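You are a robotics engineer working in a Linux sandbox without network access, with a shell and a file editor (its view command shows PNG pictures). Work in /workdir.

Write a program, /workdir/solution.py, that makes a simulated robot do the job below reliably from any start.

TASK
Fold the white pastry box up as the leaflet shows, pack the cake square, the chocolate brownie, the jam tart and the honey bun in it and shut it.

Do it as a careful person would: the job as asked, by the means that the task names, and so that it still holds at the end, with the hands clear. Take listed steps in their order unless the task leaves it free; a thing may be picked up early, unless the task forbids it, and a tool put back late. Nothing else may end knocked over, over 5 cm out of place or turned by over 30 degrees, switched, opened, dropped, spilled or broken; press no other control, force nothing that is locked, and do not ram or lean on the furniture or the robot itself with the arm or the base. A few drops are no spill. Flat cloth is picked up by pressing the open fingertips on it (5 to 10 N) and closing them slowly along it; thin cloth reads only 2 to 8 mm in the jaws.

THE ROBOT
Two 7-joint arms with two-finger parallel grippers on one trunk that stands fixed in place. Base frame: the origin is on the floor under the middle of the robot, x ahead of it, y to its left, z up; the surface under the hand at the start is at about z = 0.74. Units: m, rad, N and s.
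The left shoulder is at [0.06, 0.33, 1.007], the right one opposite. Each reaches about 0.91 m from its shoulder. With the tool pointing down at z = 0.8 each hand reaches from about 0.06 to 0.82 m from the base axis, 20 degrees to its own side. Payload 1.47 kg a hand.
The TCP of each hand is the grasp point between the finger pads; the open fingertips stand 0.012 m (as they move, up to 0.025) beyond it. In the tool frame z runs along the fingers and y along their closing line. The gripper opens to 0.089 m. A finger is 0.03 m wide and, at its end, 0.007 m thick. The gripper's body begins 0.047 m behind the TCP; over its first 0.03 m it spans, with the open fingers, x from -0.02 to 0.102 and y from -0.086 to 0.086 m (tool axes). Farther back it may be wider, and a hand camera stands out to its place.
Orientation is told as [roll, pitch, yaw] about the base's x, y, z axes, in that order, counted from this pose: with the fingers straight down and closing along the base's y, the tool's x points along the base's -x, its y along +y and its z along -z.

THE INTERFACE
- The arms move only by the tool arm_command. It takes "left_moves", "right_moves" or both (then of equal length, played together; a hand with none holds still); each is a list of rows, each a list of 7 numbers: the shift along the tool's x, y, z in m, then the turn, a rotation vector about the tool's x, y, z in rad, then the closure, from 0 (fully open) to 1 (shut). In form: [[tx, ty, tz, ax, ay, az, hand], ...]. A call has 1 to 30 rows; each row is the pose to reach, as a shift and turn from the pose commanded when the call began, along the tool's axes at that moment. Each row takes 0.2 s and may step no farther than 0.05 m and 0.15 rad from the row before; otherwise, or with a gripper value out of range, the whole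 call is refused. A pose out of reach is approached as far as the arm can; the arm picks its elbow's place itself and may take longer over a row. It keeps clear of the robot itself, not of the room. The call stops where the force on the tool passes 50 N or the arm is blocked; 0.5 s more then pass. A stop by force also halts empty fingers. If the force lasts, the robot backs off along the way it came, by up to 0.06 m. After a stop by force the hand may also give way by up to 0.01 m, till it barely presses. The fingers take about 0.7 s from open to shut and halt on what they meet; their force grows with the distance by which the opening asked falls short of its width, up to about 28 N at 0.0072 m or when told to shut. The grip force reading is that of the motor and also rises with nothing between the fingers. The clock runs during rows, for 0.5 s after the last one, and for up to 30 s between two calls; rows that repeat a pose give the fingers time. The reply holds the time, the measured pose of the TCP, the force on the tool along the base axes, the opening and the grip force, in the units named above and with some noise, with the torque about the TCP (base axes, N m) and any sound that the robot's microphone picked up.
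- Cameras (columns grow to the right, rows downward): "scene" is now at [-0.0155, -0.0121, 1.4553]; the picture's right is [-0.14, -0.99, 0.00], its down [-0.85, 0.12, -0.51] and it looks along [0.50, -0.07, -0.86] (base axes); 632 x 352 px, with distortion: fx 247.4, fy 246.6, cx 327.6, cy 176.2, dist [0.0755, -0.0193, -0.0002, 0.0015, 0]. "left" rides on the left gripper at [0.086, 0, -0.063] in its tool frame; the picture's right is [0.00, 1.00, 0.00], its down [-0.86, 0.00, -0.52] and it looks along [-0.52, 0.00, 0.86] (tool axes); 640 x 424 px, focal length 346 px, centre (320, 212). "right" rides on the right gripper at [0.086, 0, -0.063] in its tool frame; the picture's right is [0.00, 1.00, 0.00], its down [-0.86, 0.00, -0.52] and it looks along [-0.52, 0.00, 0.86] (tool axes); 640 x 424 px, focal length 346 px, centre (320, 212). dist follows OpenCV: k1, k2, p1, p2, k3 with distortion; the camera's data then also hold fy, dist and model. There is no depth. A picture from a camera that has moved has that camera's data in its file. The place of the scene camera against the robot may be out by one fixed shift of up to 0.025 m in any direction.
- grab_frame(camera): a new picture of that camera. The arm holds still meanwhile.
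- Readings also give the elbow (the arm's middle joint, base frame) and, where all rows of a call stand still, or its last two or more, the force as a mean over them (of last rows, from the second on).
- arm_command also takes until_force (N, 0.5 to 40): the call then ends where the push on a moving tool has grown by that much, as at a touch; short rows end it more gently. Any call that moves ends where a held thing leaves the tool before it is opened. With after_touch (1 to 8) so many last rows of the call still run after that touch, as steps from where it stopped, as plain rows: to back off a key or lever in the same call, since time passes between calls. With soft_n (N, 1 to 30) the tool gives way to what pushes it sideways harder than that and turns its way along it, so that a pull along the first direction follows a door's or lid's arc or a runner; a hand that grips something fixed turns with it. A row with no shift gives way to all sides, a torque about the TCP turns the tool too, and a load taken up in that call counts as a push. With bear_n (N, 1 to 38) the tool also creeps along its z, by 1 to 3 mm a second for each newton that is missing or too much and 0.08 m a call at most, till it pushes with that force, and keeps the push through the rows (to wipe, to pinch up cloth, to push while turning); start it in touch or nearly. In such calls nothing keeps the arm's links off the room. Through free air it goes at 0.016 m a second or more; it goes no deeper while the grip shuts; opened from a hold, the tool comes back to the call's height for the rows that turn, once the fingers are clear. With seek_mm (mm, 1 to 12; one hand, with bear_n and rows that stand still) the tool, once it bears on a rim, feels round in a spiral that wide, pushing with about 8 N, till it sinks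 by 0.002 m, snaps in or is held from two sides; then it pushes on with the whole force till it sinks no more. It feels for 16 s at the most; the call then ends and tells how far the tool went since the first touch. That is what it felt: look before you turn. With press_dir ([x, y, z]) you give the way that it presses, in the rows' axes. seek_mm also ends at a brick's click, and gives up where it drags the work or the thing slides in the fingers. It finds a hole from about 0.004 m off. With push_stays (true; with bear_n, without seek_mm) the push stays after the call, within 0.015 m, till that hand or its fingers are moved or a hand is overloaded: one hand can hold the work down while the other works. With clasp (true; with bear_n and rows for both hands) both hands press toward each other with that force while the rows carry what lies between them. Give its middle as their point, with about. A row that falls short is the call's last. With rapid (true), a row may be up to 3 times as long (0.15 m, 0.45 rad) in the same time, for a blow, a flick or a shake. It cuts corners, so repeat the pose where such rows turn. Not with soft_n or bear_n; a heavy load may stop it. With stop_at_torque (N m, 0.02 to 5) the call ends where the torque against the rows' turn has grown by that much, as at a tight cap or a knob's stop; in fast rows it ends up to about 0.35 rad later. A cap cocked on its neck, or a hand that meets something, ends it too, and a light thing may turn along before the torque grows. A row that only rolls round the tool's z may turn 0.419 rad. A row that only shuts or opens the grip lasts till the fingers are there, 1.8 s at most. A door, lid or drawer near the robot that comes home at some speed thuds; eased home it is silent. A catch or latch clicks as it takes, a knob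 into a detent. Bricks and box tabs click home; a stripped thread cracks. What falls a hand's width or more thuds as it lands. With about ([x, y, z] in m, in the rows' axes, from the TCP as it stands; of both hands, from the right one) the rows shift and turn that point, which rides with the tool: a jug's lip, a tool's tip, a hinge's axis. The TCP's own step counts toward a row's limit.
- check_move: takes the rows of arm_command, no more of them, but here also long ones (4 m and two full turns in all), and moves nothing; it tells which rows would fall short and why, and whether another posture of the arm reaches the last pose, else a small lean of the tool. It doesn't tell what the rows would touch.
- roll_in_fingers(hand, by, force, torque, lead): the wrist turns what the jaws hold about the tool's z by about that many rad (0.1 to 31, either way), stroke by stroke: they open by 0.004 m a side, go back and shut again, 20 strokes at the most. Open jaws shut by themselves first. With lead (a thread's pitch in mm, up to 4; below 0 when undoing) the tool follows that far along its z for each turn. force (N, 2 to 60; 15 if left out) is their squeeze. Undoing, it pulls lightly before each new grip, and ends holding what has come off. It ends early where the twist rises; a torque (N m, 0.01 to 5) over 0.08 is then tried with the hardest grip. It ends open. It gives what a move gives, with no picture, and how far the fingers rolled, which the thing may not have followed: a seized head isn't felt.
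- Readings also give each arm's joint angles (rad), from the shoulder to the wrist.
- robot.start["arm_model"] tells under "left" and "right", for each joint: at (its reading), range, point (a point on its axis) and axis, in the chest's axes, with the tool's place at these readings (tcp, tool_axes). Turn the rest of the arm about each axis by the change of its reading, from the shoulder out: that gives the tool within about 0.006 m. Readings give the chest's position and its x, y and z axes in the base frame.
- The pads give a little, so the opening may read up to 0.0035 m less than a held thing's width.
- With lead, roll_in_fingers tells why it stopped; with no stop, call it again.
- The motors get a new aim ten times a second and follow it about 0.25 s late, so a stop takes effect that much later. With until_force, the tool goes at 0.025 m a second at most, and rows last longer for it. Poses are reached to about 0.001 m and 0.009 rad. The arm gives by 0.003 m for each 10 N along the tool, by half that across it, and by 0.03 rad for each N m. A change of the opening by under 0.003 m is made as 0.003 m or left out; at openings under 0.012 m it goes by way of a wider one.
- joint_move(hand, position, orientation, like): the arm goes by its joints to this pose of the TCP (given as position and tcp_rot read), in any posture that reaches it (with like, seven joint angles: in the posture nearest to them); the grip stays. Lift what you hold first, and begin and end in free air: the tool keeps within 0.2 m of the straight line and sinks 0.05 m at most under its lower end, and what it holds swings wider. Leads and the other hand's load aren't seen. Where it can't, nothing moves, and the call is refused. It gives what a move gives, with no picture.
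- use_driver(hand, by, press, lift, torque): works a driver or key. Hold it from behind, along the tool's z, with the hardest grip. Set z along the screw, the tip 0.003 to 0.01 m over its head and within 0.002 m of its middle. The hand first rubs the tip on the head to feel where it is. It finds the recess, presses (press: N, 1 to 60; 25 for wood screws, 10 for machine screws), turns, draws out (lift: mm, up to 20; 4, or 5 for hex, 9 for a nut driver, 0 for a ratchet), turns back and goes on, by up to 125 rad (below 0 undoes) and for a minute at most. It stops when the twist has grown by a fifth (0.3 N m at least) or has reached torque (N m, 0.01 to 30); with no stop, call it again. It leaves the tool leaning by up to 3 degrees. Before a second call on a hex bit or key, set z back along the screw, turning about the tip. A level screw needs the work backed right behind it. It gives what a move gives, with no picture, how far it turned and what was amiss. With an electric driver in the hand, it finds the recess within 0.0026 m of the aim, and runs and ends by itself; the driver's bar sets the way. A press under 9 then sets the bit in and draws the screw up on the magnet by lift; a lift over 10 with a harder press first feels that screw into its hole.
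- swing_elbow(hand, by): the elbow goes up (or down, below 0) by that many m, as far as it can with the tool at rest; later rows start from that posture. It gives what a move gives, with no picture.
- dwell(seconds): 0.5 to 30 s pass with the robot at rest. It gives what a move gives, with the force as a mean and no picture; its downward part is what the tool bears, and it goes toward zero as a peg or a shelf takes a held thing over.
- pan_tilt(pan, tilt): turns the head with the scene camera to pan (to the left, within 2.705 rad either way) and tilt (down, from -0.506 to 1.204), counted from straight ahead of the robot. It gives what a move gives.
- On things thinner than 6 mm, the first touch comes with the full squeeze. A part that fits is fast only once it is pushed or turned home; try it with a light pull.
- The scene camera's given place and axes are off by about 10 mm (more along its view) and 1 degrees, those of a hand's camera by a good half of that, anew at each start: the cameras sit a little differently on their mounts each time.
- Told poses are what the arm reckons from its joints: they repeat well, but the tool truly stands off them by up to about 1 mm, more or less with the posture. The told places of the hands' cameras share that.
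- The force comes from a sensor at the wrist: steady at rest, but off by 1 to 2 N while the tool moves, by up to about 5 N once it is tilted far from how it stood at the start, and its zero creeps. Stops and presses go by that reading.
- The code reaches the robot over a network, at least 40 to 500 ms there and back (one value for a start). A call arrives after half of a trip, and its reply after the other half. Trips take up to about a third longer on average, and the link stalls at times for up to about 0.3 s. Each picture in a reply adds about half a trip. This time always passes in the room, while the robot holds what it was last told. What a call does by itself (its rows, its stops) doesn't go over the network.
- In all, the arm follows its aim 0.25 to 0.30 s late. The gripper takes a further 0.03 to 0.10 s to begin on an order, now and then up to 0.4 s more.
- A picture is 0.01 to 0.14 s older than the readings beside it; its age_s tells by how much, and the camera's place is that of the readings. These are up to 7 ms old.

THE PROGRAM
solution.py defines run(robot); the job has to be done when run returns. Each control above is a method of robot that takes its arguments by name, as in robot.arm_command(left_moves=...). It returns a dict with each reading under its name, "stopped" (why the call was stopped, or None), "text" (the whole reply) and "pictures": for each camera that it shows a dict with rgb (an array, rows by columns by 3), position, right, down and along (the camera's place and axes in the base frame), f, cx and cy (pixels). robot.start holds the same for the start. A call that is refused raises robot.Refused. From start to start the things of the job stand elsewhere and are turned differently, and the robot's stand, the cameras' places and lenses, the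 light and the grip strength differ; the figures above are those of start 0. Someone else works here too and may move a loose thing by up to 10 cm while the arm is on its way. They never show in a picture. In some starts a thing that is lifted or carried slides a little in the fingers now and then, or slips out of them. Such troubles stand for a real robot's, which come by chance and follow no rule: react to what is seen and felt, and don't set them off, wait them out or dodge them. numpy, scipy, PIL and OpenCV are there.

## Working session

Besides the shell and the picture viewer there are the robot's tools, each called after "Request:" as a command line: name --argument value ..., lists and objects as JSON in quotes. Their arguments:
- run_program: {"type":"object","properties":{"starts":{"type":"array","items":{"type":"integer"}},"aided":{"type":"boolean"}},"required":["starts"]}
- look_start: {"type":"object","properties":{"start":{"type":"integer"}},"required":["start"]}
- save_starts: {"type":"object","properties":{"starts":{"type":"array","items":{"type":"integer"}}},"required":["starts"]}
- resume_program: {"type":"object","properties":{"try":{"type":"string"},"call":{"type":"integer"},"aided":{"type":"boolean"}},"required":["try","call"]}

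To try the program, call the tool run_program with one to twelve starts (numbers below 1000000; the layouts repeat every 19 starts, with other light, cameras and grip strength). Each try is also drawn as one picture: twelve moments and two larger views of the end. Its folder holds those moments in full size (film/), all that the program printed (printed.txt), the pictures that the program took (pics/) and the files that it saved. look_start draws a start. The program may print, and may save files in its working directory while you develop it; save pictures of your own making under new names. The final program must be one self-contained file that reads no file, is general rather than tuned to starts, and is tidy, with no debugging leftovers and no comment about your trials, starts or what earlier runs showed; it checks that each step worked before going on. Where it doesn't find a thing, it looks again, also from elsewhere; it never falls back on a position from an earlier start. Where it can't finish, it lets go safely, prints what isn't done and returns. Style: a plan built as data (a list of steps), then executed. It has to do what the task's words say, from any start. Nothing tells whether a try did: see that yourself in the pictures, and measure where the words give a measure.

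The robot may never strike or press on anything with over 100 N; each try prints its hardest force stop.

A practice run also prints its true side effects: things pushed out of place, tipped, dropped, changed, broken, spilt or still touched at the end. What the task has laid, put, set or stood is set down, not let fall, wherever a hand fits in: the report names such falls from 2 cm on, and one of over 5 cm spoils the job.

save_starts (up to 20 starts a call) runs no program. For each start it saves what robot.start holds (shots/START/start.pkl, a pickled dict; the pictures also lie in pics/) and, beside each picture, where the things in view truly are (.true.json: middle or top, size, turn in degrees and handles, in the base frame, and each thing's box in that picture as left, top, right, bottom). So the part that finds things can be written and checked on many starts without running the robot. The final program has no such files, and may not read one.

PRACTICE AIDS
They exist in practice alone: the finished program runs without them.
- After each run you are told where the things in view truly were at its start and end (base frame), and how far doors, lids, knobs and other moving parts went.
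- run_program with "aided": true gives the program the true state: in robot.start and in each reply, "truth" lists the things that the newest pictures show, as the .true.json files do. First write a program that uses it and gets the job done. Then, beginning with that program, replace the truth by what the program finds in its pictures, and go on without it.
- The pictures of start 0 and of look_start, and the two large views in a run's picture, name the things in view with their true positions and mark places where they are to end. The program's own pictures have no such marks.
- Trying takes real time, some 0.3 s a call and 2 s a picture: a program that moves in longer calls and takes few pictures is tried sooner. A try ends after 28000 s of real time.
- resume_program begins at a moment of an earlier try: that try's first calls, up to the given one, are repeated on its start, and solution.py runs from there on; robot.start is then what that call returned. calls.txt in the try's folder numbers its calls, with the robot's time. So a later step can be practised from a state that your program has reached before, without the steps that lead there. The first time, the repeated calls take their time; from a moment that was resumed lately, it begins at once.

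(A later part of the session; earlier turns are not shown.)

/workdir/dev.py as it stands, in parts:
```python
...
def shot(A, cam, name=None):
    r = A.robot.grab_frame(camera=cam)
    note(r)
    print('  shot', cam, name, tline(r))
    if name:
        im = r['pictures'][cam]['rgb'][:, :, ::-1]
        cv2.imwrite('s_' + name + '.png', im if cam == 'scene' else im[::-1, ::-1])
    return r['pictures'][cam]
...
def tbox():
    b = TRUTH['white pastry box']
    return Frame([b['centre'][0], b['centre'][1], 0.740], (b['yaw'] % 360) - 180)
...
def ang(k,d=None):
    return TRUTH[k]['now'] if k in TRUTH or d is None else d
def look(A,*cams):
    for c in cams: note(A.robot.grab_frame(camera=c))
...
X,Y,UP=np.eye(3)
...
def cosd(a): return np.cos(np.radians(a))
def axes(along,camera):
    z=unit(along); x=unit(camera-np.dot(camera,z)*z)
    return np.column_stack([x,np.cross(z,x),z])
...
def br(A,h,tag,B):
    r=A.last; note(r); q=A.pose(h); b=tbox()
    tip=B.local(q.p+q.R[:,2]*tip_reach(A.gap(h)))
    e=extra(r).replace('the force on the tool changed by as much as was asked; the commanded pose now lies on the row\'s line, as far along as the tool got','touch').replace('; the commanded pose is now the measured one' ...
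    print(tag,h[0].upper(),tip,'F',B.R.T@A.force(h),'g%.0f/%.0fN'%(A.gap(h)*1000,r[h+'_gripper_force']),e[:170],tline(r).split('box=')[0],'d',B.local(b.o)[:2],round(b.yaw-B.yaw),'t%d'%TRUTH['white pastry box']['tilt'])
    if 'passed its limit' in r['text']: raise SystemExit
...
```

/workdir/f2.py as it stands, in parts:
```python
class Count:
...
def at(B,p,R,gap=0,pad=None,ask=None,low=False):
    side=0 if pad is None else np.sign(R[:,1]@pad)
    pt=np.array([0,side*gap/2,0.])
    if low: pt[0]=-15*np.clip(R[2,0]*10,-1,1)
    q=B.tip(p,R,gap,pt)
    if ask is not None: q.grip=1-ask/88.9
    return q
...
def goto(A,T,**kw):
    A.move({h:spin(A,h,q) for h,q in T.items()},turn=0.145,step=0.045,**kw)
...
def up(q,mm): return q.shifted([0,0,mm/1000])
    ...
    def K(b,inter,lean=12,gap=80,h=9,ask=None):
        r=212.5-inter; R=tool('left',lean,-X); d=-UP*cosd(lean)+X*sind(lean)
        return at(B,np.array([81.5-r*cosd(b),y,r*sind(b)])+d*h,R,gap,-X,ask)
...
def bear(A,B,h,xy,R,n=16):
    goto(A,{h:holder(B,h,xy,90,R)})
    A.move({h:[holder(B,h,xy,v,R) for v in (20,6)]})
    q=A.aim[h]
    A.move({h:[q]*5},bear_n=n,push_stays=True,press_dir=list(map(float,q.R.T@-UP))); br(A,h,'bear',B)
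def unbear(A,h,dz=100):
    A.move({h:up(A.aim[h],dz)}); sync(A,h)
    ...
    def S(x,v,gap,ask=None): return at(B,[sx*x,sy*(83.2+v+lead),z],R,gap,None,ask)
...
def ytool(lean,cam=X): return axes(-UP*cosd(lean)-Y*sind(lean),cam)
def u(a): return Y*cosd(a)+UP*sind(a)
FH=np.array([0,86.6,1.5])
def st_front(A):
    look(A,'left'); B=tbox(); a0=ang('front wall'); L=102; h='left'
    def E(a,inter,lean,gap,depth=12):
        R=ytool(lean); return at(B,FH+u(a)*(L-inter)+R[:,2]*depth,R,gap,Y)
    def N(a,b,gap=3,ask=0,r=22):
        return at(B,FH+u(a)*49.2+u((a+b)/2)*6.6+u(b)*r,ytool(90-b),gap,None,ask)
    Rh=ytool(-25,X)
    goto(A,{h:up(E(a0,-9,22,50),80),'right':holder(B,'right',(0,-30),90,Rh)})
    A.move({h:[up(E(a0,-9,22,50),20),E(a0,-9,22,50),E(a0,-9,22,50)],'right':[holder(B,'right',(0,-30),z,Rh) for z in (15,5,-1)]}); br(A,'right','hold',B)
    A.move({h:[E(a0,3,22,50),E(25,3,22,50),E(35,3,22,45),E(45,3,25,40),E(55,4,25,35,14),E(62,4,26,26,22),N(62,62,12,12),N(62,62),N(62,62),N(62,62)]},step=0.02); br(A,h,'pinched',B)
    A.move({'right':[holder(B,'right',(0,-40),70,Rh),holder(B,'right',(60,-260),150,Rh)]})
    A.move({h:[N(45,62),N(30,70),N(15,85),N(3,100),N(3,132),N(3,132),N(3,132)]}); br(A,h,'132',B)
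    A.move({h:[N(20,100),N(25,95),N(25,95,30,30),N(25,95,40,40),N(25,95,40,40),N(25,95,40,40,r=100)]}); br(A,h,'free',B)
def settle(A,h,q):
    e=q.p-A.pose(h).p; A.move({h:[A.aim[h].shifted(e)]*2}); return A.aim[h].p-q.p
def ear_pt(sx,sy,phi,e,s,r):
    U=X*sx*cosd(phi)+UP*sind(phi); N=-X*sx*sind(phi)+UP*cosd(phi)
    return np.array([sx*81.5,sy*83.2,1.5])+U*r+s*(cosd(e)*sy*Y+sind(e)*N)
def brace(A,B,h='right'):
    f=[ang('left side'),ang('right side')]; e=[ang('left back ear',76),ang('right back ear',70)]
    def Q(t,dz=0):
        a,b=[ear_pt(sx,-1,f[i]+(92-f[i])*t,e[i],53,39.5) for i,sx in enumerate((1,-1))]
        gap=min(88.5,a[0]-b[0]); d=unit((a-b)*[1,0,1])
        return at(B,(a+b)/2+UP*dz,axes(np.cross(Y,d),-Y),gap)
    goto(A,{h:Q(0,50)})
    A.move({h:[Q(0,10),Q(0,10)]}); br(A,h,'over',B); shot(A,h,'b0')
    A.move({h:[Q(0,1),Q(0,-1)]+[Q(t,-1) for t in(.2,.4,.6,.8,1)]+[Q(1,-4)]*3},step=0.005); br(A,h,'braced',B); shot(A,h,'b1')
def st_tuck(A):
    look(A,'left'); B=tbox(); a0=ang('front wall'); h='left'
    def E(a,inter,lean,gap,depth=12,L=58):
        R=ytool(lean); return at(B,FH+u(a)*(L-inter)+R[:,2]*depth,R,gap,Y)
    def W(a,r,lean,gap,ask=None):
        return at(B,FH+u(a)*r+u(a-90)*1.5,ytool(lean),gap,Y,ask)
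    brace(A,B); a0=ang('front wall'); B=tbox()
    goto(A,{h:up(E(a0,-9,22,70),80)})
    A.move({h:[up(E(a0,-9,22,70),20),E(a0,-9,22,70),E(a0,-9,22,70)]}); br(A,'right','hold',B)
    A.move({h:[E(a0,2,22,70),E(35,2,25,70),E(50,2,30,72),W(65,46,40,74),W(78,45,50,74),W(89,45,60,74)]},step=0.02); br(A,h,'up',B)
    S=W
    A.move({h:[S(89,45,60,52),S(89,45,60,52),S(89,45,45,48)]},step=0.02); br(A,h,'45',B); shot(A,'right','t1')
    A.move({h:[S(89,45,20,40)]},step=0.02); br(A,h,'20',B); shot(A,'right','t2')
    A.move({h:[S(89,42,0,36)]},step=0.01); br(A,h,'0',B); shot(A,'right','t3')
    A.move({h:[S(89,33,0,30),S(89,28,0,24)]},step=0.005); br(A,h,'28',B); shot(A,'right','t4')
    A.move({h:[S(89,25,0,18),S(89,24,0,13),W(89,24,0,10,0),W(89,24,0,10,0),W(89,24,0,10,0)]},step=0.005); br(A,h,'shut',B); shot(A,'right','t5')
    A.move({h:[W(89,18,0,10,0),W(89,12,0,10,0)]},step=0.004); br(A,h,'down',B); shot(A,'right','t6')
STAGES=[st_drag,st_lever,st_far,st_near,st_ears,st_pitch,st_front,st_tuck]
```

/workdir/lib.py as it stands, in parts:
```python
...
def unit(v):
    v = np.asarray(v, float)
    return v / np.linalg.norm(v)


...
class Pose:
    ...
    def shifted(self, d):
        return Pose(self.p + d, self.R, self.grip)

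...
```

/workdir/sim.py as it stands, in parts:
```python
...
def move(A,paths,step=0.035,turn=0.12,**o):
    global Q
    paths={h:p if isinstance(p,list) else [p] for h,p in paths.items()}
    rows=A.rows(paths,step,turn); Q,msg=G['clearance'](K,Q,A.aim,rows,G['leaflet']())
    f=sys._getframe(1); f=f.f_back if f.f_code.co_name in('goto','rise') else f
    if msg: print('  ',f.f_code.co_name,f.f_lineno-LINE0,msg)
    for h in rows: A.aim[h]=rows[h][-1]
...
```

```bash
cd /workdir && W=300 ./lg;  ./mont 39 3 0.7
```

```text
/workdir/runs/039_start17
== st_pitch after call 47
pinch R [82.3 50.2 24.3] F [ 0.2 -1.   3.1] g3/21N  Ls=88 Rs=72 Lfe=91 Rfe=91 Lbe=91 Rbe=92 bw=4  d [-0.1  3. ] 0 t0
pitch R [82.4 75.1 45. ] F [ 0.3 -0.4  4.5] g3/22N  Ls=88 Rs=72 Lfe=90 Rfe=90 Lbe=91 Rbe=92 fw=42 wt=0 bw=3  d [-0.4 25. ] 0 t42
free R [84.7 50.3 91.5] F [ 0.4 -0.8  0. ] g40/0N  Ls=77 Rs=72 Lfe=90 Rfe=90 Lbe=91 Rbe=92 fw=18 wt=0 bw=3  d [-0.1  3. ] 0 t0
== st_front after call 52
hold R [ -0.2 -29.9   3.3] F [-8.9 -3.7 25.6] g0/20N  Ls=77 Rs=72 Lfe=90 Rfe=90 Lbe=91 Rbe=92 fw=18 wt=0 bw=3  d [-0.  1.] 0 t0
pinched L [ -0.6 123.8  70.6] F [1.6 1.6 0.4] g3/21N  Ls=77 Rs=72 Lfe=90 Rfe=90 Lbe=91 Rbe=92 fw=61 wt=2 bw=3  d [1. 1.] 0 t0
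132 L [  0.2 124.1  28.4] F [1.  0.6 3. ] g3/21N  Ls=77 Rs=72 Lfe=90 Rfe=90 fw=9 wt=10 iw=112  d [ 2. -2.] 0 t0
free L [ -0.6 125.7 128.4] F [-0.   0.3  0.6] g40/0N  Ls=77 Rs=72 Lfe=90 Rfe=90 fw=24 wt=1 iw=58  d [ 1. -2.] 0 t0
== st_tuck after call 59
over R [ -2.7 -81.4  63.7] F [0.6 0.  0.1] g82/0N  Ls=77 Rs=72 Lfe=90 Rfe=90 Lbe=91 Rbe=92 fw=24 wt=1 iw=58 bw=4  d [0. 0.] 0 t0
braced R [  0.3 -80.8  38. ] F [-0.6 -0.1  7. ] g54/1N  Ls=92 Rs=92 Lfe=90 Rfe=90 Lbe=91 Rbe=92 fw=24 wt=1 iw=58 bw=4  d [0. 0.] 0 t0
hold R [  0.6 -80.7  37.9] F [-0.2  0.1  6.5] g54/1N  Ls=92 Rs=92 Lfe=90 Rfe=90 Lbe=91 Rbe=92 fw=24 wt=1 iw=58 bw=4  d [0. 0.] 0 t0
up L [ 0.7 71.9 79.3] F [-0.5  3.7  0.1] g73/2N  Ls=92 Rs=92 Lfe=90 Rfe=90 Lbe=105 Rbe=105 fw=55 wt=1 iw=58 bw=7  d [  1.2 -10. ] 0 t7
45 L [-0.6 72.7 63.8] F [ 0.5  1.7 -0.1] g48/3N  Ls=92 Rs=92 Lfe=90 Rfe=90 Lbe=111 Rbe=111 fw=36 wt=5 iw=97 bw=8  d [  0.3 -18. ] 0 t8
20 L [-0.4 70.7 54.2] F [ 0.3 -0.4 -0.3] g47/22N  Ls=92 Rs=92 Lfe=90 Rfe=90 Lbe=110 Rbe=110 fw=44 wt=8 iw=112 bw=8  d [  0.3 -18. ] 0 t8
0 L [ 0.3 70.5 47.8] F [-1.2  3.1  3.4] g48/23N  Ls=92 Rs=92 Lfe=90 Rfe=90 Lbe=110 Rbe=110 fw=53 wt=8 iw=114 bw=7  d [  0.3 -18. ] 0 t7
28 L [ 0.5 73.5 35.2] F [ 0.3 -2.7  2.9] g48/24N  Ls=92 Rs=92 Lfe=90 Rfe=93 Lbe=107 Rbe=107 fw=55 wt=8 iw=114 bw=5  d [  0.3 -17. ] 0 t3
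shut L [ 0.3 80.7 29.8] F [-0.  -2.9  1.9] g48/24N  Ls=92 Rs=92 Lfe=90 Rfe=95 Lbe=99 Rbe=99 fw=56 wt=7 iw=114 bw=4  d [  0.2 -11. ] 0 t1
down L [ 0.7 82.  26. ] F [-3.8  4.5 18.6] g48/24N  Ls=92 Rs=92 Lfe=90 Rfe=95 Lbe=98 Rbe=98 fw=56 wt=7 iw=114 bw=4  d [  1.2 -11. ] 0 t0
== end 80
```

```bash
cd /workdir && python3 - <<'E'
s=open('f2.py').read()
i=s.index('def brace'); j=s.index('STAGES=')
new='''def brace(A,B,h='right'):
    f=[ang('left side',76),ang('right side',72)]; e=[91,91]
    def Q(t,dz=0):
        a,b=[ear_pt(sx,-1,f[i]+(92-f[i])*t,e[i],51,40.5) for i,sx in enumerate((1,-1))]
        gap=min(88.5,a[0]-b[0]); d=unit((a-b)*[1,0,1])
        return at(B,(a+b)/2+UP*dz,axes(np.cross(Y,d),-Y),gap)
    goto(A,{h:Q(0,50)})
    A.move({h:[Q(0,10),Q(0,1),Q(0,-1)]+[Q(t,-1) for t in(.2,.4,.6,.8,1,1)]},step=0.01); br(A,h,'braced',B)
    A.move({h:[A.aim[h]]*5},bear_n=20,push_stays=True); br(A,h,'bear',B); shot(A,h,'b1')
def hook(B,a,r,lean,gap,ask=None):
    return at(B,FH+u(a)*r+u(a-90)*1.5,ytool(lean),gap,Y,ask)
def st_raise(A):
    look(A,'left'); B=tbox(); a0=ang('front wall'); h='left'
    def E(a,inter,lean,gap,depth=12,L=58):
        R=ytool(lean); return at(B,FH+u(a)*(L-inter)+R[:,2]*depth,R,gap,Y)
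    W=lambda *a: hook(B,*a)
    goto(A,{h:up(E(a0,-9,22,70),80)})
    bear(A,B,'right',(0,-25),axes(-UP,-Y),22)
    A.move({h:[up(E(a0,-9,22,70),20),E(a0,-9,22,70),E(a0,-9,22,70),E(a0,2,22,70),E(35,2,25,70),E(50,2,30,72),W(65,46,40,74),W(78,45,50,74),W(90,45,55,74),W(101,45,55,74),W(101,45,55,74)]},step=0.02); br(A,h,'up',B)
    A.move({h:[W(78,45,50,74),W(55,46,42,74),W(35,50,40,74)]},step=0.02); br(A,h,'back',B)
    unbear(A,'right')
def st_tuck(A):
    look(A,'left'); B=tbox(); h='left'
    brace(A,B); B=tbox(); W=S=lambda *a: hook(B,*a)
    A.move({h:[W(55,46,42,74),W(65,45,45,74),W(78,44,52,74),W(91,43,60,74),W(91,43,60,74)]},step=0.02); br(A,h,'up',B)
    A.move({h:[S(91,43,60,54),S(91,43,60,54),S(91,44,45,48)]},step=0.02); br(A,h,'45',B); shot(A,'right','t1')
    A.move({h:[S(90,45,20,40)]},step=0.02); br(A,h,'20',B); shot(A,'right','t2')
    A.move({h:[S(89,42,0,36)]},step=0.01); br(A,h,'0',B); shot(A,'right','t3')
    A.move({h:[S(89,33,0,30),S(89,28,0,24)]},step=0.005); br(A,h,'28',B); shot(A,'right','t4')
    A.move({h:[S(89,25,0,18),S(89,24,0,13),W(89,24,0,10,0),W(89,24,0,10,0),W(89,24,0,10,0)]},step=0.005); br(A,h,'shut',B); shot(A,'right','t5')
    A.move({h:[W(89,18,0,10,0),W(89,12,0,10,0)]},step=0.004); br(A,h,'down',B); shot(A,'right','t6')
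'''
s=s[:i]+new+s[j:]
s=s.replace('st_front,st_tuck]','st_front,st_raise,st_tuck]')
open('f2.py','w').write(s)
E
AT=59 ./mk pitch tuck f2.py;  python3 sim.py 17 box=0.325,-0.17,0 Ls=76 Rs=74 Lbe=90 Rbe=90 fw=20; AT=59 ./mk raise tuck f2.py
```

```text
== st_pitch after call 59
== st_front after call 59
== st_raise after call 59
   st_raise 165 hh=4@14/15
== st_tuck after call 59
== end 59
```

Request:
resume_program --try "039_start17" --call 59 --aided true

```text
start 17: the program ran to its end; ended at 188 s after 27 calls; force stops 0; side effects: bake box front is still touched; bake box inner is still touched; bake box right back ear is still touched; bake box left back ear is still touched; picture: runs/040_start17/film.png
truly, at the start (base frame, m): white pastry box middle [0.383, -0.165, 0.741], turned -176.0 degrees; cake square middle [0.535, 0.1, 0.752], turned 143.0 degrees; white pastry box inside top [0.383, -0.167, 0.743], turned -176.0 degrees; chocolate brownie middle [0.423, 0.258, 0.751], turned 101.0 degrees; jam tart middle [0.279, 0.058, 0.75], turned 169.0 degrees; honey bun middle [0.369, 0.143, 0.752], turned 29.0 degrees; box leaflet middle [0.647, -0.187, 0.873], turned -85.0 degrees; white pastry box back wall middle [0.39, -0.276, 0.741], turned to -0.0 degrees (shut 90.0, open 0.0); white pastry box left back ear middle [0.496, -0.269, 0.741], turned to 0.0 degrees (shut 90.0, open 0.0); white pastry box left side middle [0.489, -0.158, 0.741], turned to 0.0 degrees (shut 90.0, open 0.0); white pastry box right back ear middle [0.285, -0.282, 0.741], turned to 0.0 degrees (shut 90.0, open 0.0); white pastry box lid middle [0.397, -0.382, 0.741], turned to 0.0 degrees (shut 90.0, open 0.0); white pastry box left lid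 wing middle [0.493, -0.379, 0.741], turned to 0.0 degrees (shut 90.0, open 0.0); white pastry box right side middle [0.277, -0.172, 0.741], turned to 0.0 degrees (shut 90.0, open 0.0); white pastry box front wall middle [0.376, -0.054, 0.741], turned to -0.0 degrees (shut 90.0, open 0.0); white pastry box left front ear middle [0.482, -0.046, 0.741], turned to -0.0 degrees (shut 90.0, open 0.0)
truly, at the end (base frame, m): white pastry box middle [0.324, -0.167, 0.741], turned 179.0 degrees; white pastry box inside top [0.324, -0.169, 0.743], turned 179.0 degrees; chocolate brownie middle [0.423, 0.258, 0.751], turned 101.0 degrees; jam tart middle [0.279, 0.058, 0.75], turned 169.0 degrees; honey bun middle [0.369, 0.143, 0.752], turned 29.0 degrees; white pastry box wall top middle [0.326, -0.083, 0.793], turned to 36.3 degrees (shut 90.0, open 0.0); white pastry box inner wall middle [0.326, -0.09, 0.772], turned to 130.9 degrees (shut 90.0, open 0.0); white pastry box front wall middle [0.326, -0.081, 0.766], turned to 90.7 degrees (shut 90.0, open 0.0); white pastry box back wall middle [0.322, -0.278, 0.743], turned to 3.5 degrees (shut 90.0, open 0.0); white pastry box left back ear middle [0.376, -0.253, 0.765], turned to 86.8 degrees (shut 90.0, open 0.0); white pastry box left front ear middle [0.377, -0.085, 0.765], turned to 90.4 degrees (shut 90.0, open 0.0); white pastry box right back ear middle [0.269, -0.25, 0.765], turned to 88.1 degrees (shut 90.0, open 0.0); white pastry box left side middle [0.405, -0.169, 0.766], turned to 92.0 degrees (shut 90.0, open 0.0); white pastry box right side middle [0.244, -0.165, 0.766], turned to 92.0 degrees (shut 90.0, open 0.0); white pastry box lid middle [0.32, -0.384, 0.747], turned to -1.7 degrees (shut 90.0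, open 0.0); white pastry box left lid wing middle [0.416, -0.389, 0.748], turned to 1.3 degrees (shut 90.0, open 0.0)
truly, parts that move: white pastry box back wall turns from 90 (shut) to 0 (open) degrees: -0 at the start, -0 to 3.5 on the way, 3.5 at the end; white pastry box left back ear turns from 90 (shut) to 0 (open) degrees: 0 at the start, 0 to 93.3 on the way, 86.8 at the end; white pastry box left side turns from 90 (shut) to 0 (open) degrees: 0 at the start, 0 to 92 on the way, 92 at the end; white pastry box right back ear turns from 90 (shut) to 0 (open) degrees: 0 at the start, 0 to 94.4 on the way, 88.1 at the end; white pastry box lid turns from 90 (shut) to 0 (open) degrees: 0 at the start, -2 to 0 on the way, -1.7 at the end; white pastry box left lid wing turns from 90 (shut) to 0 (open) degrees: 0 at the start, 0 to 1.3 on the way, 1.3 at the end; white pastry box right side turns from 90 (shut) to 0 (open) degrees: 0 at the start, 0 to 92 on the way, 92 at the end; white pastry box front wall turns from 90 (shut) to 0 (open) degrees: -0 at the start, -0 to 97.3 on the way, 90.7 at the end
```

```bash
cd /workdir && W=300 ./lg;  ./mont 40 3 0.7 't?'
```

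```text
/workdir/runs/040_start17
== st_raise after call 59
bear R [ -0.8 -25.3   2.6] F [-6.1 -4.  19.3] g0/17N  Ls=77 Rs=72 Lfe=90 Rfe=90 Lbe=91 Rbe=92 fw=24 wt=1 iw=58 bw=4  d [1. 0.] 0 t0
up L [ 0.4 60.1 77.2] F [-1.3  5.2  2.4] g75/2N  Ls=73 Rs=71 Lfe=124 Rfe=118 Lbe=91 Rbe=92 fw=97 wt=1 iw=56 bw=4  d [1. 1.] 0 t0
back L [  0.1 100.2  53.1] F [0.5 0.1 0.3] g74/0N  Ls=73 Rs=70 Lfe=91 Rfe=91 Lbe=91 Rbe=92 fw=47 wt=1 iw=56 bw=4  d [1. 1.] 0 t0
== st_tuck after call 67
braced R [  0.5 -81.8  41.3] F [-0.8 -0.4  5.5] g59/1N  Ls=91 Rs=92 Lfe=91 Rfe=91 Lbe=91 Rbe=93 fw=47 wt=1 iw=56 bw=4  d [0. 0.] 0 t0
bear R [  3.6 -80.5  33.1] F [ 0.8 -0.4 12.7] g60/3N  Ls=92 Rs=92 Lfe=91 Rfe=91 Lbe=93 Rbe=93 fw=47 wt=1 iw=56 bw=4  d [0. 0.] 0 t0
up L [-0.  69.7 76.3] F [0.2 1.8 0.5] g74/1N  Ls=92 Rs=92 Lfe=91 Rfe=91 Lbe=92 Rbe=94 fw=83 wt=1 iw=56 bw=4  d [-0.9 -4. ] 0 t0
45 L [ 0.5 71.1 62.4] F [0.4 1.6 0.5] g48/1N  Ls=92 Rs=92 Lfe=91 Rfe=91 Lbe=93 Rbe=94 fw=83 wt=2 iw=64 bw=4  d [-0.9 -4. ] 0 t0
20 L [-0.  69.7 53.8] F [0.4 0.7 1.5] g40/0N  Ls=92 Rs=92 Lfe=91 Rfe=91 Lbe=93 Rbe=94 fw=84 wt=5 iw=87 bw=4  d [-0.9 -5. ] 0 t0
0 L [-0.  71.5 43.1] F [-1.2  0.1  2.6] g36/0N  Ls=92 Rs=92 Lfe=91 Rfe=91 Lbe=93 Rbe=94 fw=84 wt=9 iw=112 bw=4  d [-0.9 -5. ] 0 t0
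28 L [ 1.  74.8 30.6] F [ 0.9 -3.9  3.1] g24/2N  Ls=92 Rs=92 Lfe=91 Rfe=91 Lbe=93 Rbe=94 fw=90 wt=9 iw=138 bw=4  d [-0.9 -4. ] 0 t0
shut L [ 0.2 80.1 29.2] F [-0.7 -4.8  7.8] g17/20N  Ls=92 Rs=92 Lfe=91 Rfe=91 Lbe=87 Rbe=88 fw=91 wt=16 iw=139 bw=4  d [-2.  2.] 0 t0
down L [ 0.5 81.5 26.4] F [-6.4  6.9 27.5] g14/15N  Ls=92 Rs=92 Lfe=90 Rfe=90 Lbe=87 Rbe=88 fw=91 wt=32 iw=132 bw=4  d [-2.  2.] 0 t0
== end 86
```

View /workdir/v/a.png

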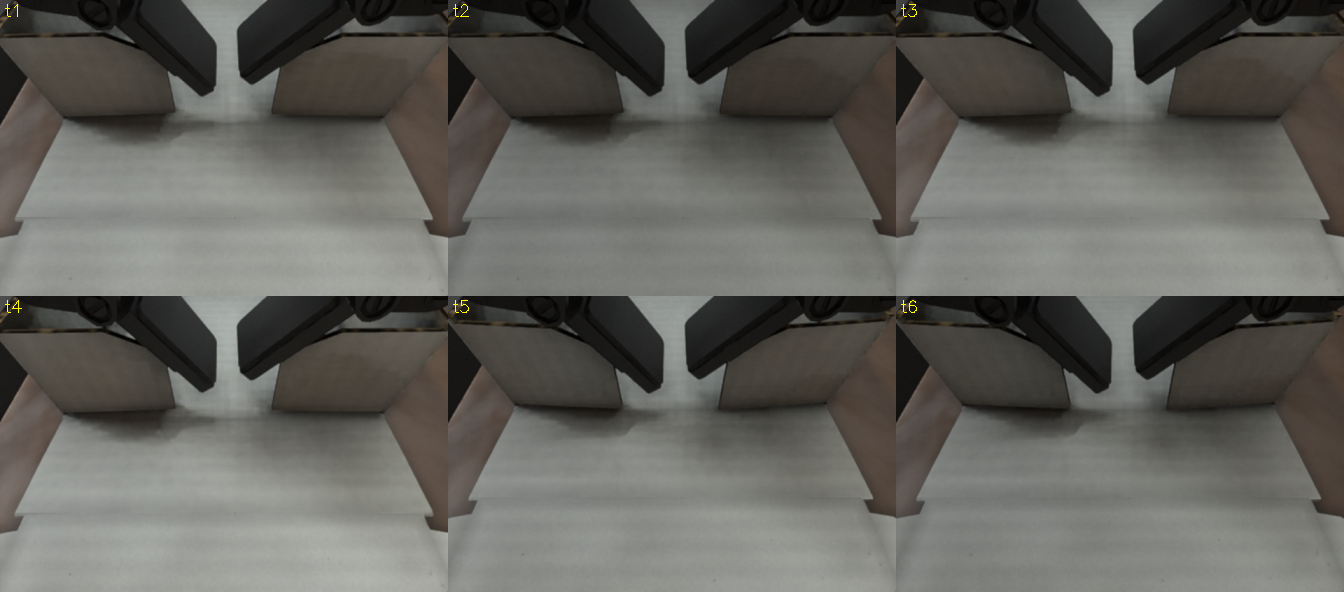

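```bash
cd /workdir
python3 - <<'E'
s=open('f2.py').read()
i=s.index('def st_front'); j=s.index('def settle')
new='''def st_front(A):
    look(A,'left'); B=tbox(); a0=ang('front wall'); L=102; h='left'
    def E(a,inter,lean,gap,depth=12):
        R=ytool(lean); return at(B,FH+u(a)*(L-inter)+R[:,2]*depth,R,gap,Y)
    def N(a,b,gap=3,ask=0,r=-1):
        return at(B,FH+u(a)*49.2+u(b)*r,ytool(90-b),gap,None,ask)
    goto(A,{h:up(E(a0,-9,22,50),80)})
    bear(A,B,'right',(0,-40),axes(-UP,-Y),22)
    A.move({h:[up(E(a0,-9,22,50),20),E(a0,-9,22,50),E(a0,-9,22,50),E(a0,3,22,50),E(25,3,22,50),E(35,3,22,45),E(45,3,25,40),E(55,4,25,35,14),E(65,4,22,26,22),N(75,72,20,20,20),N(82,80,14,14),N(82,82,12,12),N(82,82),N(82,82),N(82,82)]},step=0.02); br(A,h,'pinched',B)
    A.move({h:[N(96,96)]*3}); br(A,h,'96',B)
    unbear(A,'right',80); A.move({'right':at(B,[60,-230,150],axes(-UP,-Y))})
    A.move({h:[N(70,96),N(50,100),N(42,120),N(36,140),N(36,140),N(36,140)]}); br(A,h,'140',B)
    A.move({h:[N(48,115),N(50,100),N(50,100,30,30),N(50,100,40,40),N(50,100,40,40),N(50,100,40,40,r=90)]}); br(A,h,'free',B)
'''
s=s[:i]+new+s[j:]
s=s.replace('st_front,st_raise,st_tuck]','st_front,st_tuck]')
s=s.replace("""    brace(A,B); B=tbox(); W=S=lambda *a: hook(B,*a)
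""","""    W=S=lambda *a: hook(B,*a)
    goto(A,{h:up(W(30,50,40,74).shifted(B.R@Y*0.02),80)}); A.move({h:[W(30,50,40,74).shifted(B.R@Y*0.02),W(30,50,40,74)]})
    brace(A,B); B=tbox()
""").replace("bear_n=20,push_stays=True); br(A,h,'bear',B); shot(A,h,'b1')","bear_n=13,push_stays=True); br(A,h,'bear',B)").replace("shot(A,'right','t","shot(A,h,'t")
s=s.replace("W(91,43,60,74),W(91,43,60,74)]","W(93,43,60,74),W(93,43,60,74)]").replace("S(91,43,60,54),S(91,43,60,54),S(91,44,45,48)","S(93,43,60,54),S(93,43,60,54),S(93,44,45,48)").replace("S(90,45,20,40)","S(93,45,20,40)").replace("S(89,42,0,36)","S(93,42,0,36)")
open('f2.py','w').write(s)
E
AT=52 ./mk pitch tuck f2.py;  python3 sim.py 17 box=0.325,-0.17,0 Ls=76 Rs=74 Lbe=90 Rbe=90 fw=18; AT=52 ./mk front tuck f2.py
```

```text
== st_pitch after call 52
== st_front after call 52
   st_front 138 hh=-13@3/5
   unbear 81 hh=-14@1/3
== st_tuck after call 52
== end 52
```

Request:
resume_program --try "039_start17" --call 52 --aided true

```text
start 17: the program ran to its end; ended at 188 s after 31 calls; force stops 0; side effects: bake box front is still touched; bake box inner is still touched; bake box right back ear is still touched; bake box left back ear is still touched; picture: runs/041_start17/film.png
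truly, at the start (base frame, m): white pastry box middle [0.383, -0.165, 0.741], turned -176.0 degrees; cake square middle [0.535, 0.1, 0.752], turned 143.0 degrees; white pastry box inside top [0.383, -0.167, 0.743], turned -176.0 degrees; chocolate brownie middle [0.423, 0.258, 0.751], turned 101.0 degrees; jam tart middle [0.279, 0.058, 0.75], turned 169.0 degrees; honey bun middle [0.369, 0.143, 0.752], turned 29.0 degrees; box leaflet middle [0.647, -0.187, 0.873], turned -85.0 degrees; white pastry box back wall middle [0.39, -0.276, 0.741], turned to -0.0 degrees (shut 90.0, open 0.0); white pastry box left back ear middle [0.496, -0.269, 0.741], turned to 0.0 degrees (shut 90.0, open 0.0); white pastry box left side middle [0.489, -0.158, 0.741], turned to 0.0 degrees (shut 90.0, open 0.0); white pastry box right back ear middle [0.285, -0.282, 0.741], turned to 0.0 degrees (shut 90.0, open 0.0); white pastry box lid middle [0.397, -0.382, 0.741], turned to 0.0 degrees (shut 90.0, open 0.0); white pastry box left lid wing middle [0.493, -0.379, 0.741], turned to 0.0 degrees (shut 90.0, open 0.0); white pastry box right side middle [0.277, -0.172, 0.741], turned to 0.0 degrees (shut 90.0, open 0.0); white pastry box front wall middle [0.376, -0.054, 0.741], turned to -0.0 degrees (shut 90.0, open 0.0); white pastry box left front ear middle [0.482, -0.046, 0.741], turned to -0.0 degrees (shut 90.0, open 0.0)
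truly, at the end (base frame, m): white pastry box middle [0.324, -0.171, 0.741], turned 179.0 degrees; white pastry box inside top [0.324, -0.173, 0.743], turned 179.0 degrees; chocolate brownie middle [0.423, 0.258, 0.751], turned 101.0 degrees; jam tart middle [0.279, 0.058, 0.75], turned 169.0 degrees; honey bun middle [0.369, 0.143, 0.752], turned 29.0 degrees; white pastry box wall top middle [0.326, -0.087, 0.79], turned to 97.0 degrees (shut 90.0, open 0.0); white pastry box inner wall middle [0.326, -0.099, 0.767], turned to 62.1 degrees (shut 90.0, open 0.0); white pastry box front wall middle [0.326, -0.084, 0.766], turned to 88.8 degrees (shut 90.0, open 0.0); white pastry box left back ear middle [0.376, -0.255, 0.765], turned to 91.4 degrees (shut 90.0, open 0.0); white pastry box back wall middle [0.322, -0.282, 0.743], turned to 3.4 degrees (shut 90.0, open 0.0); white pastry box left front ear middle [0.378, -0.089, 0.765], turned to 89.6 degrees (shut 90.0, open 0.0); white pastry box right back ear middle [0.269, -0.252, 0.765], turned to 93.1 degrees (shut 90.0, open 0.0); white pastry box left side middle [0.405, -0.173, 0.766], turned to 91.6 degrees (shut 90.0, open 0.0); white pastry box right side middle [0.244, -0.169, 0.766], turned to 91.6 degrees (shut 90.0, open 0.0); white pastry box lid middle [0.32, -0.388, 0.747], turned to -1.8 degrees (shut 90.0, open 0.0); white pastry box left lid wing middle [0.416, -0.393, 0.747], turned to 1.3 degrees (shut 90.0, open 0.0)
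truly, parts that move: white pastry box back wall turns from 90 (shut) to 0 (open) degrees: -0 at the start, -0 to 3.5 on the way, 3.4 at the end; white pastry box left back ear turns from 90 (shut) to 0 (open) degrees: 0 at the start, 0 to 93.9 on the way, 91.4 at the end; white pastry box left side turns from 90 (shut) to 0 (open) degrees: 0 at the start, 0 to 92 on the way, 91.6 at the end; white pastry box right back ear turns from 90 (shut) to 0 (open) degrees: 0 at the start, 0 to 95.1 on the way, 93.1 at the end; white pastry box lid turns from 90 (shut) to 0 (open) degrees: 0 at the start, -1.8 to 0 on the way, -1.8 at the end; white pastry box left lid wing turns from 90 (shut) to 0 (open) degrees: 0 at the start, 0 to 1.3 on the way, 1.3 at the end; white pastry box right side turns from 90 (shut) to 0 (open) degrees: 0 at the start, 0 to 92 on the way, 91.6 at the end; white pastry box front wall turns from 90 (shut) to 0 (open) degrees: -0 at the start, -0 to 93.6 on the way, 88.8 at the end
```

```bash
cd /workdir && W=300 ./lg;  ./mont 41 3 0.7 't?'
```

```text
/workdir/runs/041_start17
== st_front after call 52
bear R [  0.9 -40.2   2.7] F [-4.9 -4.2 20.1] g0/18N  Ls=77 Rs=72 Lfe=90 Rfe=90 Lbe=91 Rbe=92 fw=18 wt=0 bw=3  d [0. 0.] 0 t0
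pinched L [-0.5 94.8 48.9] F [0.4 2.4 0.4] g3/21N  Ls=77 Rs=72 Lfe=90 Rfe=90 Lbe=91 Rbe=92 fw=80 wt=2 iw=1 bw=3  d [-0.  1.] 0 t0
96 L [-0.4 83.4 49.5] F [0.3 3.7 2.2] g3/21N  Ls=77 Rs=72 Lfe=106 Rfe=101 Lbe=91 Rbe=92 fw=94 wt=2 iw=0 bw=3  d [-0.  1.] 0 t0
140 L [  0.5 128.8  33.7] F [-2.2  4.8 13.2] g3/22N  Ls=77 Rs=72 Lfe=91 Rfe=91 Rbe=92 fw=39 wt=93 iw=8  d [0.9 6. ] 0 t0
free L [  0.  103.2 127.2] F [0.3 0.3 0.2] g40/0N  Ls=77 Rs=72 Lfe=90 Rfe=91 Lbe=91 fw=44 wt=48 iw=1  d [ 0. -2.] 0 t0
== st_tuck after call 63
braced R [  2.6 -81.6  41.5] F [ 0.2 -0.2  5.5] g55/0N  Ls=92 Rs=90 Lfe=90 Rfe=91 Lbe=92 Rbe=93 fw=44 wt=48 iw=1 bw=3  d [0. 0.] 0 t0
bear R [  3.8 -81.6  37.5] F [ 0.3 -0.1 10.1] g57/2N  Ls=92 Rs=92 Lfe=90 Rfe=91 Lbe=91 Rbe=92 fw=44 wt=48 iw=1 bw=3  d [0. 0.] 0 t0
up L [-0.2 68.4 75.5] F [0.1 2.3 1. ] g74/1N  Ls=92 Rs=92 Lfe=90 Rfe=91 Lbe=92 Rbe=93 fw=90 wt=48 iw=1 bw=3  d [0. 0.] 0 t0
45 L [-0.1 70.1 61.4] F [0.8 1.8 0.2] g48/0N  Ls=92 Rs=92 Lfe=90 Rfe=91 Lbe=92 Rbe=93 fw=90 wt=52 iw=1 bw=3  d [0. 0.] 0 t0
20 L [-0.6 67.  53.9] F [-1.2 -0.1  2.7] g40/1N  Ls=92 Rs=92 Lfe=90 Rfe=91 Lbe=94 Rbe=95 fw=90 wt=70 iw=8 bw=3  d [ 0.1 -3. ] 0 t0
0 L [-0.1 67.4 44.6] F [-0.8  0.5  4.5] g36/1N  Ls=92 Rs=92 Lfe=90 Rfe=91 Lbe=94 Rbe=95 fw=89 wt=81 iw=27 bw=3  d [ 0.1 -3. ] 0 t0
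28 L [ 0.2 74.3 32.4] F [-1.  -2.2  7.1] g23/2N  Ls=92 Rs=92 Lfe=90 Rfe=90 Lbe=94 Rbe=95 fw=89 wt=98 iw=45 bw=3  d [ 0.1 -3. ] 0 t0
shut L [-0.  78.4 29.5] F [-0.4 -7.   6.1] g17/22N  Ls=92 Rs=92 Lfe=90 Rfe=90 Lbe=91 Rbe=93 fw=89 wt=97 iw=62 bw=3  d [ 0. -1.] 0 t0
down L [-0.1 78.5 29.5] F [-9.3  5.3 32.6] g17/21N  Ls=92 Rs=92 Lfe=90 Rfe=90 Lbe=92 Rbe=93 fw=89 wt=97 iw=62 bw=3  d [ 0. -1.] 0 t0
== end 83
```

View /workdir/v/a.png

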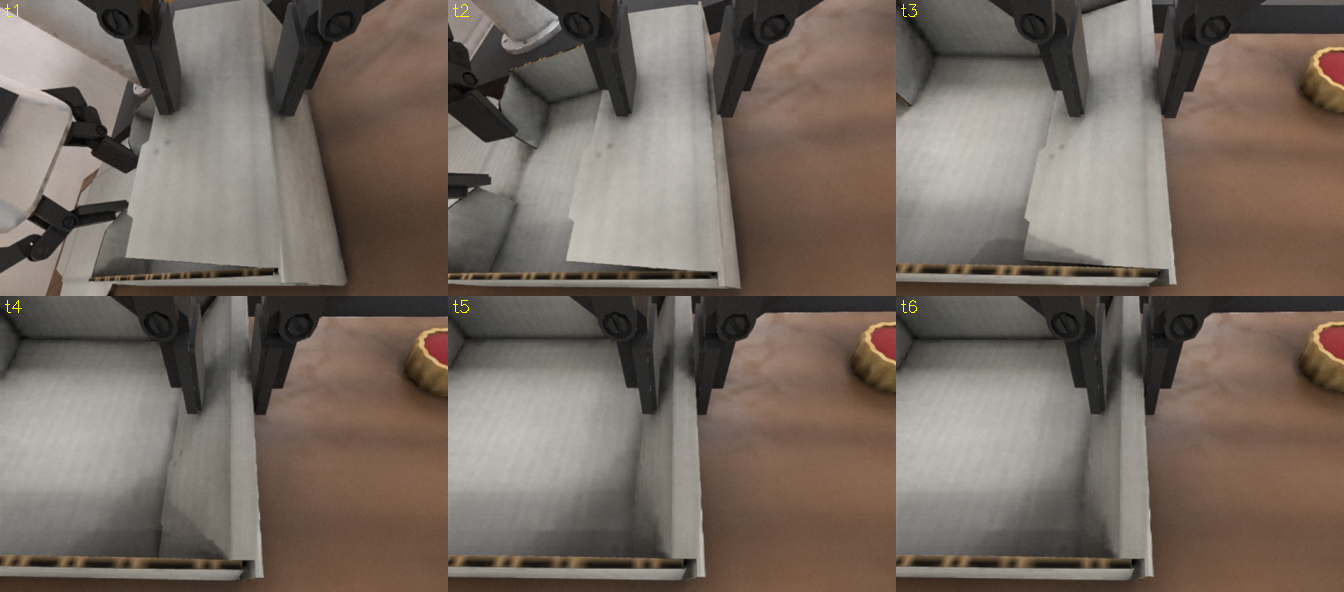

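```bash
cd /workdir && python3 - <<'E'
s=open('f2.py').read()
i=s.index("    A.move({h:[S(93,43,60,54)"); j=s.index('STAGES=')
new='''    def T(psi,lean,r=39,ask=None,dz=0):
        wt=min(88,psi-90 if psi<160 else 70+(psi-160)*0.4)
        t=FH+UP*49.2+u(90+wt)*6.6+u(psi)*r+u(psi-90)*1.5
        gap=(87-t[1])/cosd(lean)
        return at(B,t+UP*dz,ytool(lean),gap,-Y,ask)
    A.move({h:[S(93,43,60,58),T(141,48),T(170,22),T(195,0),T(210,0),T(225,0),T(225,0)]},step=0.02); br(A,h,'225',B)
    A.move({h:[T(235,0),T(245,0),T(245,0)]},step=0.02); br(A,h,'245',B); shot(A,h,'t1')
    A.move({h:[T(253,0,dz=2),T(260,0,dz=4),T(260,0,dz=4)]},step=0.02); br(A,h,'260',B); shot(A,h,'t2')
    A.move({h:[T(270,0,dz=5,ask=0)]*3},step=0.02); br(A,h,'270',B); shot(A,h,'t3')
    A.move({h:[T(270,0,dz=0,ask=0)]*2},step=0.02); br(A,h,'down',B); shot(A,h,'t4')
    A.move({h:[T(270,0,dz=0,ask=24)]*3},step=0.02); br(A,h,'open',B); shot(A,h,'t5')
'''
s=s[:i]+new+s[j:]
open('f2.py','w').write(s)
E
AT=63 ./mk tuck tuck f2.py
```

```text
(no output)
```

Request:
resume_program --try "041_start17" --call 63 --aided true

```text
start 17: the program ran to its end; ended at 187 s after 19 calls; force stops 0; side effects: bake box front is still touched; bake box inner is still touched; bake box right back ear is still touched; bake box left back ear is still touched; picture: runs/042_start17/film.png
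truly, at the start (base frame, m): white pastry box middle [0.383, -0.165, 0.741], turned -176.0 degrees; cake square middle [0.535, 0.1, 0.752], turned 143.0 degrees; white pastry box inside top [0.383, -0.167, 0.743], turned -176.0 degrees; chocolate brownie middle [0.423, 0.258, 0.751], turned 101.0 degrees; jam tart middle [0.279, 0.058, 0.75], turned 169.0 degrees; honey bun middle [0.369, 0.143, 0.752], turned 29.0 degrees; box leaflet middle [0.647, -0.187, 0.873], turned -85.0 degrees; white pastry box back wall middle [0.39, -0.276, 0.741], turned to -0.0 degrees (shut 90.0, open 0.0); white pastry box left back ear middle [0.496, -0.269, 0.741], turned to 0.0 degrees (shut 90.0, open 0.0); white pastry box left side middle [0.489, -0.158, 0.741], turned to 0.0 degrees (shut 90.0, open 0.0); white pastry box right back ear middle [0.285, -0.282, 0.741], turned to 0.0 degrees (shut 90.0, open 0.0); white pastry box lid middle [0.397, -0.382, 0.741], turned to 0.0 degrees (shut 90.0, open 0.0); white pastry box left lid wing middle [0.493, -0.379, 0.741], turned to 0.0 degrees (shut 90.0, open 0.0); white pastry box right side middle [0.277, -0.172, 0.741], turned to 0.0 degrees (shut 90.0, open 0.0); white pastry box front wall middle [0.376, -0.054, 0.741], turned to -0.0 degrees (shut 90.0, open 0.0); white pastry box left front ear middle [0.482, -0.046, 0.741], turned to -0.0 degrees (shut 90.0, open 0.0)
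truly, at the end (base frame, m): white pastry box middle [0.324, -0.164, 0.741], turned 179.0 degrees; white pastry box inside top [0.324, -0.166, 0.743], turned 179.0 degrees; chocolate brownie middle [0.423, 0.258, 0.751], turned 101.0 degrees; jam tart middle [0.279, 0.058, 0.75], turned 169.0 degrees; honey bun middle [0.369, 0.143, 0.752], turned 29.0 degrees; white pastry box wall top middle [0.326, -0.08, 0.79], turned to 94.1 degrees (shut 90.0, open 0.0); white pastry box inner wall middle [0.326, -0.094, 0.769], turned to 60.4 degrees (shut 90.0, open 0.0); white pastry box front wall middle [0.326, -0.077, 0.766], turned to 88.6 degrees (shut 90.0, open 0.0); white pastry box back wall middle [0.322, -0.275, 0.743], turned to 3.4 degrees (shut 90.0, open 0.0); white pastry box left front ear middle [0.378, -0.082, 0.765], turned to 89.6 degrees (shut 90.0, open 0.0); white pastry box right back ear middle [0.269, -0.249, 0.765], turned to 83.6 degrees (shut 90.0, open 0.0); white pastry box left back ear middle [0.376, -0.252, 0.765], turned to 82.9 degrees (shut 90.0, open 0.0); white pastry box left side middle [0.405, -0.166, 0.766], turned to 91.6 degrees (shut 90.0, open 0.0); white pastry box right side middle [0.244, -0.163, 0.766], turned to 91.6 degrees (shut 90.0, open 0.0); white pastry box lid middle [0.32, -0.381, 0.747], turned to -1.8 degrees (shut 90.0, open 0.0); white pastry box left lid wing middle [0.416, -0.386, 0.747], turned to 1.3 degrees (shut 90.0, open 0.0)
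truly, parts that move: white pastry box back wall turns from 90 (shut) to 0 (open) degrees: -0 at the start, -0 to 3.4 on the way, 3.4 at the end; white pastry box left back ear turns from 90 (shut) to 0 (open) degrees: 0 at the start, 0 to 93 on the way, 82.9 at the end; white pastry box left side turns from 90 (shut) to 0 (open) degrees: 0 at the start, 0 to 92 on the way, 91.6 at the end; white pastry box right back ear turns from 90 (shut) to 0 (open) degrees: 0 at the start, 0 to 94 on the way, 83.6 at the end; white pastry box lid turns from 90 (shut) to 0 (open) degrees: 0 at the start, -1.8 to 0 on the way, -1.8 at the end; white pastry box left lid wing turns from 90 (shut) to 0 (open) degrees: 0 at the start, 0 to 1.4 on the way, 1.3 at the end; white pastry box right side turns from 90 (shut) to 0 (open) degrees: 0 at the start, 0 to 92 on the way, 91.6 at the end; white pastry box front wall turns from 90 (shut) to 0 (open) degrees: -0 at the start, -0 to 93.6 on the way, 88.6 at the end
```

```bash
cd /workdir && W=300 ./lg;  ./mont 42 3 0.7 't?'
```

```text
/workdir/runs/042_start17
== st_tuck after call 63
braced R [  0.6 -81.5  41.6] F [-0.6  0.4  7.3] g57/2N  Ls=90 Rs=92 Lfe=90 Rfe=91 Lbe=91 Rbe=93 fw=44 wt=48 iw=1 bw=3  d [1. 0.] 0 t0
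bear R [  1.7 -81.6  38.4] F [ 0.3 -0.1 10.3] g59/2N  Ls=92 Rs=92 Lfe=90 Rfe=91 Lbe=91 Rbe=92 fw=44 wt=48 iw=1 bw=3  d [1. 0.] 0 t0
up L [ 0.3 68.3 76.8] F [0.1 2.9 1.9] g74/1N  Ls=92 Rs=92 Lfe=90 Rfe=91 Lbe=92 Rbe=92 fw=90 wt=48 iw=1 bw=3  d [0. 0.] 0 t0
225 L [ 1.5 69.1 25.9] F [ 1.3 -2.3  3.3] g37/2N  Ls=92 Rs=92 Lfe=91 Rfe=91 Lbe=93 Rbe=94 fw=90 wt=98 iw=35 bw=3  d [ 0.1 -3. ] 0 t0
245 L [ 0.9 74.  17.7] F [ 0.5 -2.3  3.9] g25/2N  Ls=92 Rs=92 Lfe=90 Rfe=90 Lbe=91 Rbe=92 fw=90 wt=99 iw=56 bw=3  d [ 0. -2.] 0 t0
260 L [ 0.5 78.4 17.4] F [ 0.3 -3.5  3. ] g22/19N  Ls=92 Rs=92 Lfe=90 Rfe=90 Lbe=87 Rbe=88 fw=89 wt=96 iw=63 bw=3  d [-0.  1.] 0 t0
270 L [ 0.2 81.4 17.4] F [-0.1 -2.9  3.4] g22/20N  Ls=92 Rs=92 Lfe=90 Rfe=90 Lbe=84 Rbe=85 fw=89 wt=96 iw=64 bw=3  d [-1.1  4. ] 0 t0
down L [ 0.3 81.5 17.4] F [-3.5  1.9 14.3] g21/20N  Ls=92 Rs=92 Lfe=90 Rfe=90 Lbe=84 Rbe=85 fw=89 wt=96 iw=64 bw=3  d [-1.1  5. ] 0 t0
open L [ 0.  81.3 18.2] F [ 0.  -0.2  2.7] g25/0N  Ls=92 Rs=92 Lfe=90 Rfe=90 Lbe=83 Rbe=84 fw=89 wt=94 iw=60 bw=3  d [-1.1  6. ] 0 t0
== end 82
```

```bash
cd /workdir && python3 - <<'E'
s=open('f2.py').read()
i=s.index("    A.move({h:[T(235,0)"); j=s.index('STAGES=')
new='''    K=lambda lean,y,z=17,ask=0: at(B,[0,y,z],ytool(lean),16,None,ask)
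    A.move({h:[T(235,0),T(243,0),K(0,75),K(0,75)]},step=0.02); br(A,h,'245',B)
    A.move({h:[K(6,76),K(12,77),K(12,77)]},step=0.02); br(A,h,'+12',B); shot(A,h,'t1')
    A.move({h:[K(0,79),K(-6,79),K(-6,79)]},step=0.02); br(A,h,'-6',B); shot(A,h,'t2')
    A.move({h:[K(0,80),K(8,80),K(8,80)]},step=0.02); br(A,h,'+8',B); shot(A,h,'t3')
    A.move({h:[K(0,81),K(-6,81),K(0,81),K(6,81),K(0,81,14),K(0,81,14)]},step=0.02); br(A,h,'down',B); shot(A,h,'t4')
    A.move({h:[K(0,76,15,ask=26)]*3},step=0.02); br(A,h,'open',B); shot(A,h,'t5')
'''
s=s[:i]+new+s[j:]
open('f2.py','w').write(s)
E
AT=63 ./mk tuck tuck f2.py
```

```text
(no output)
```

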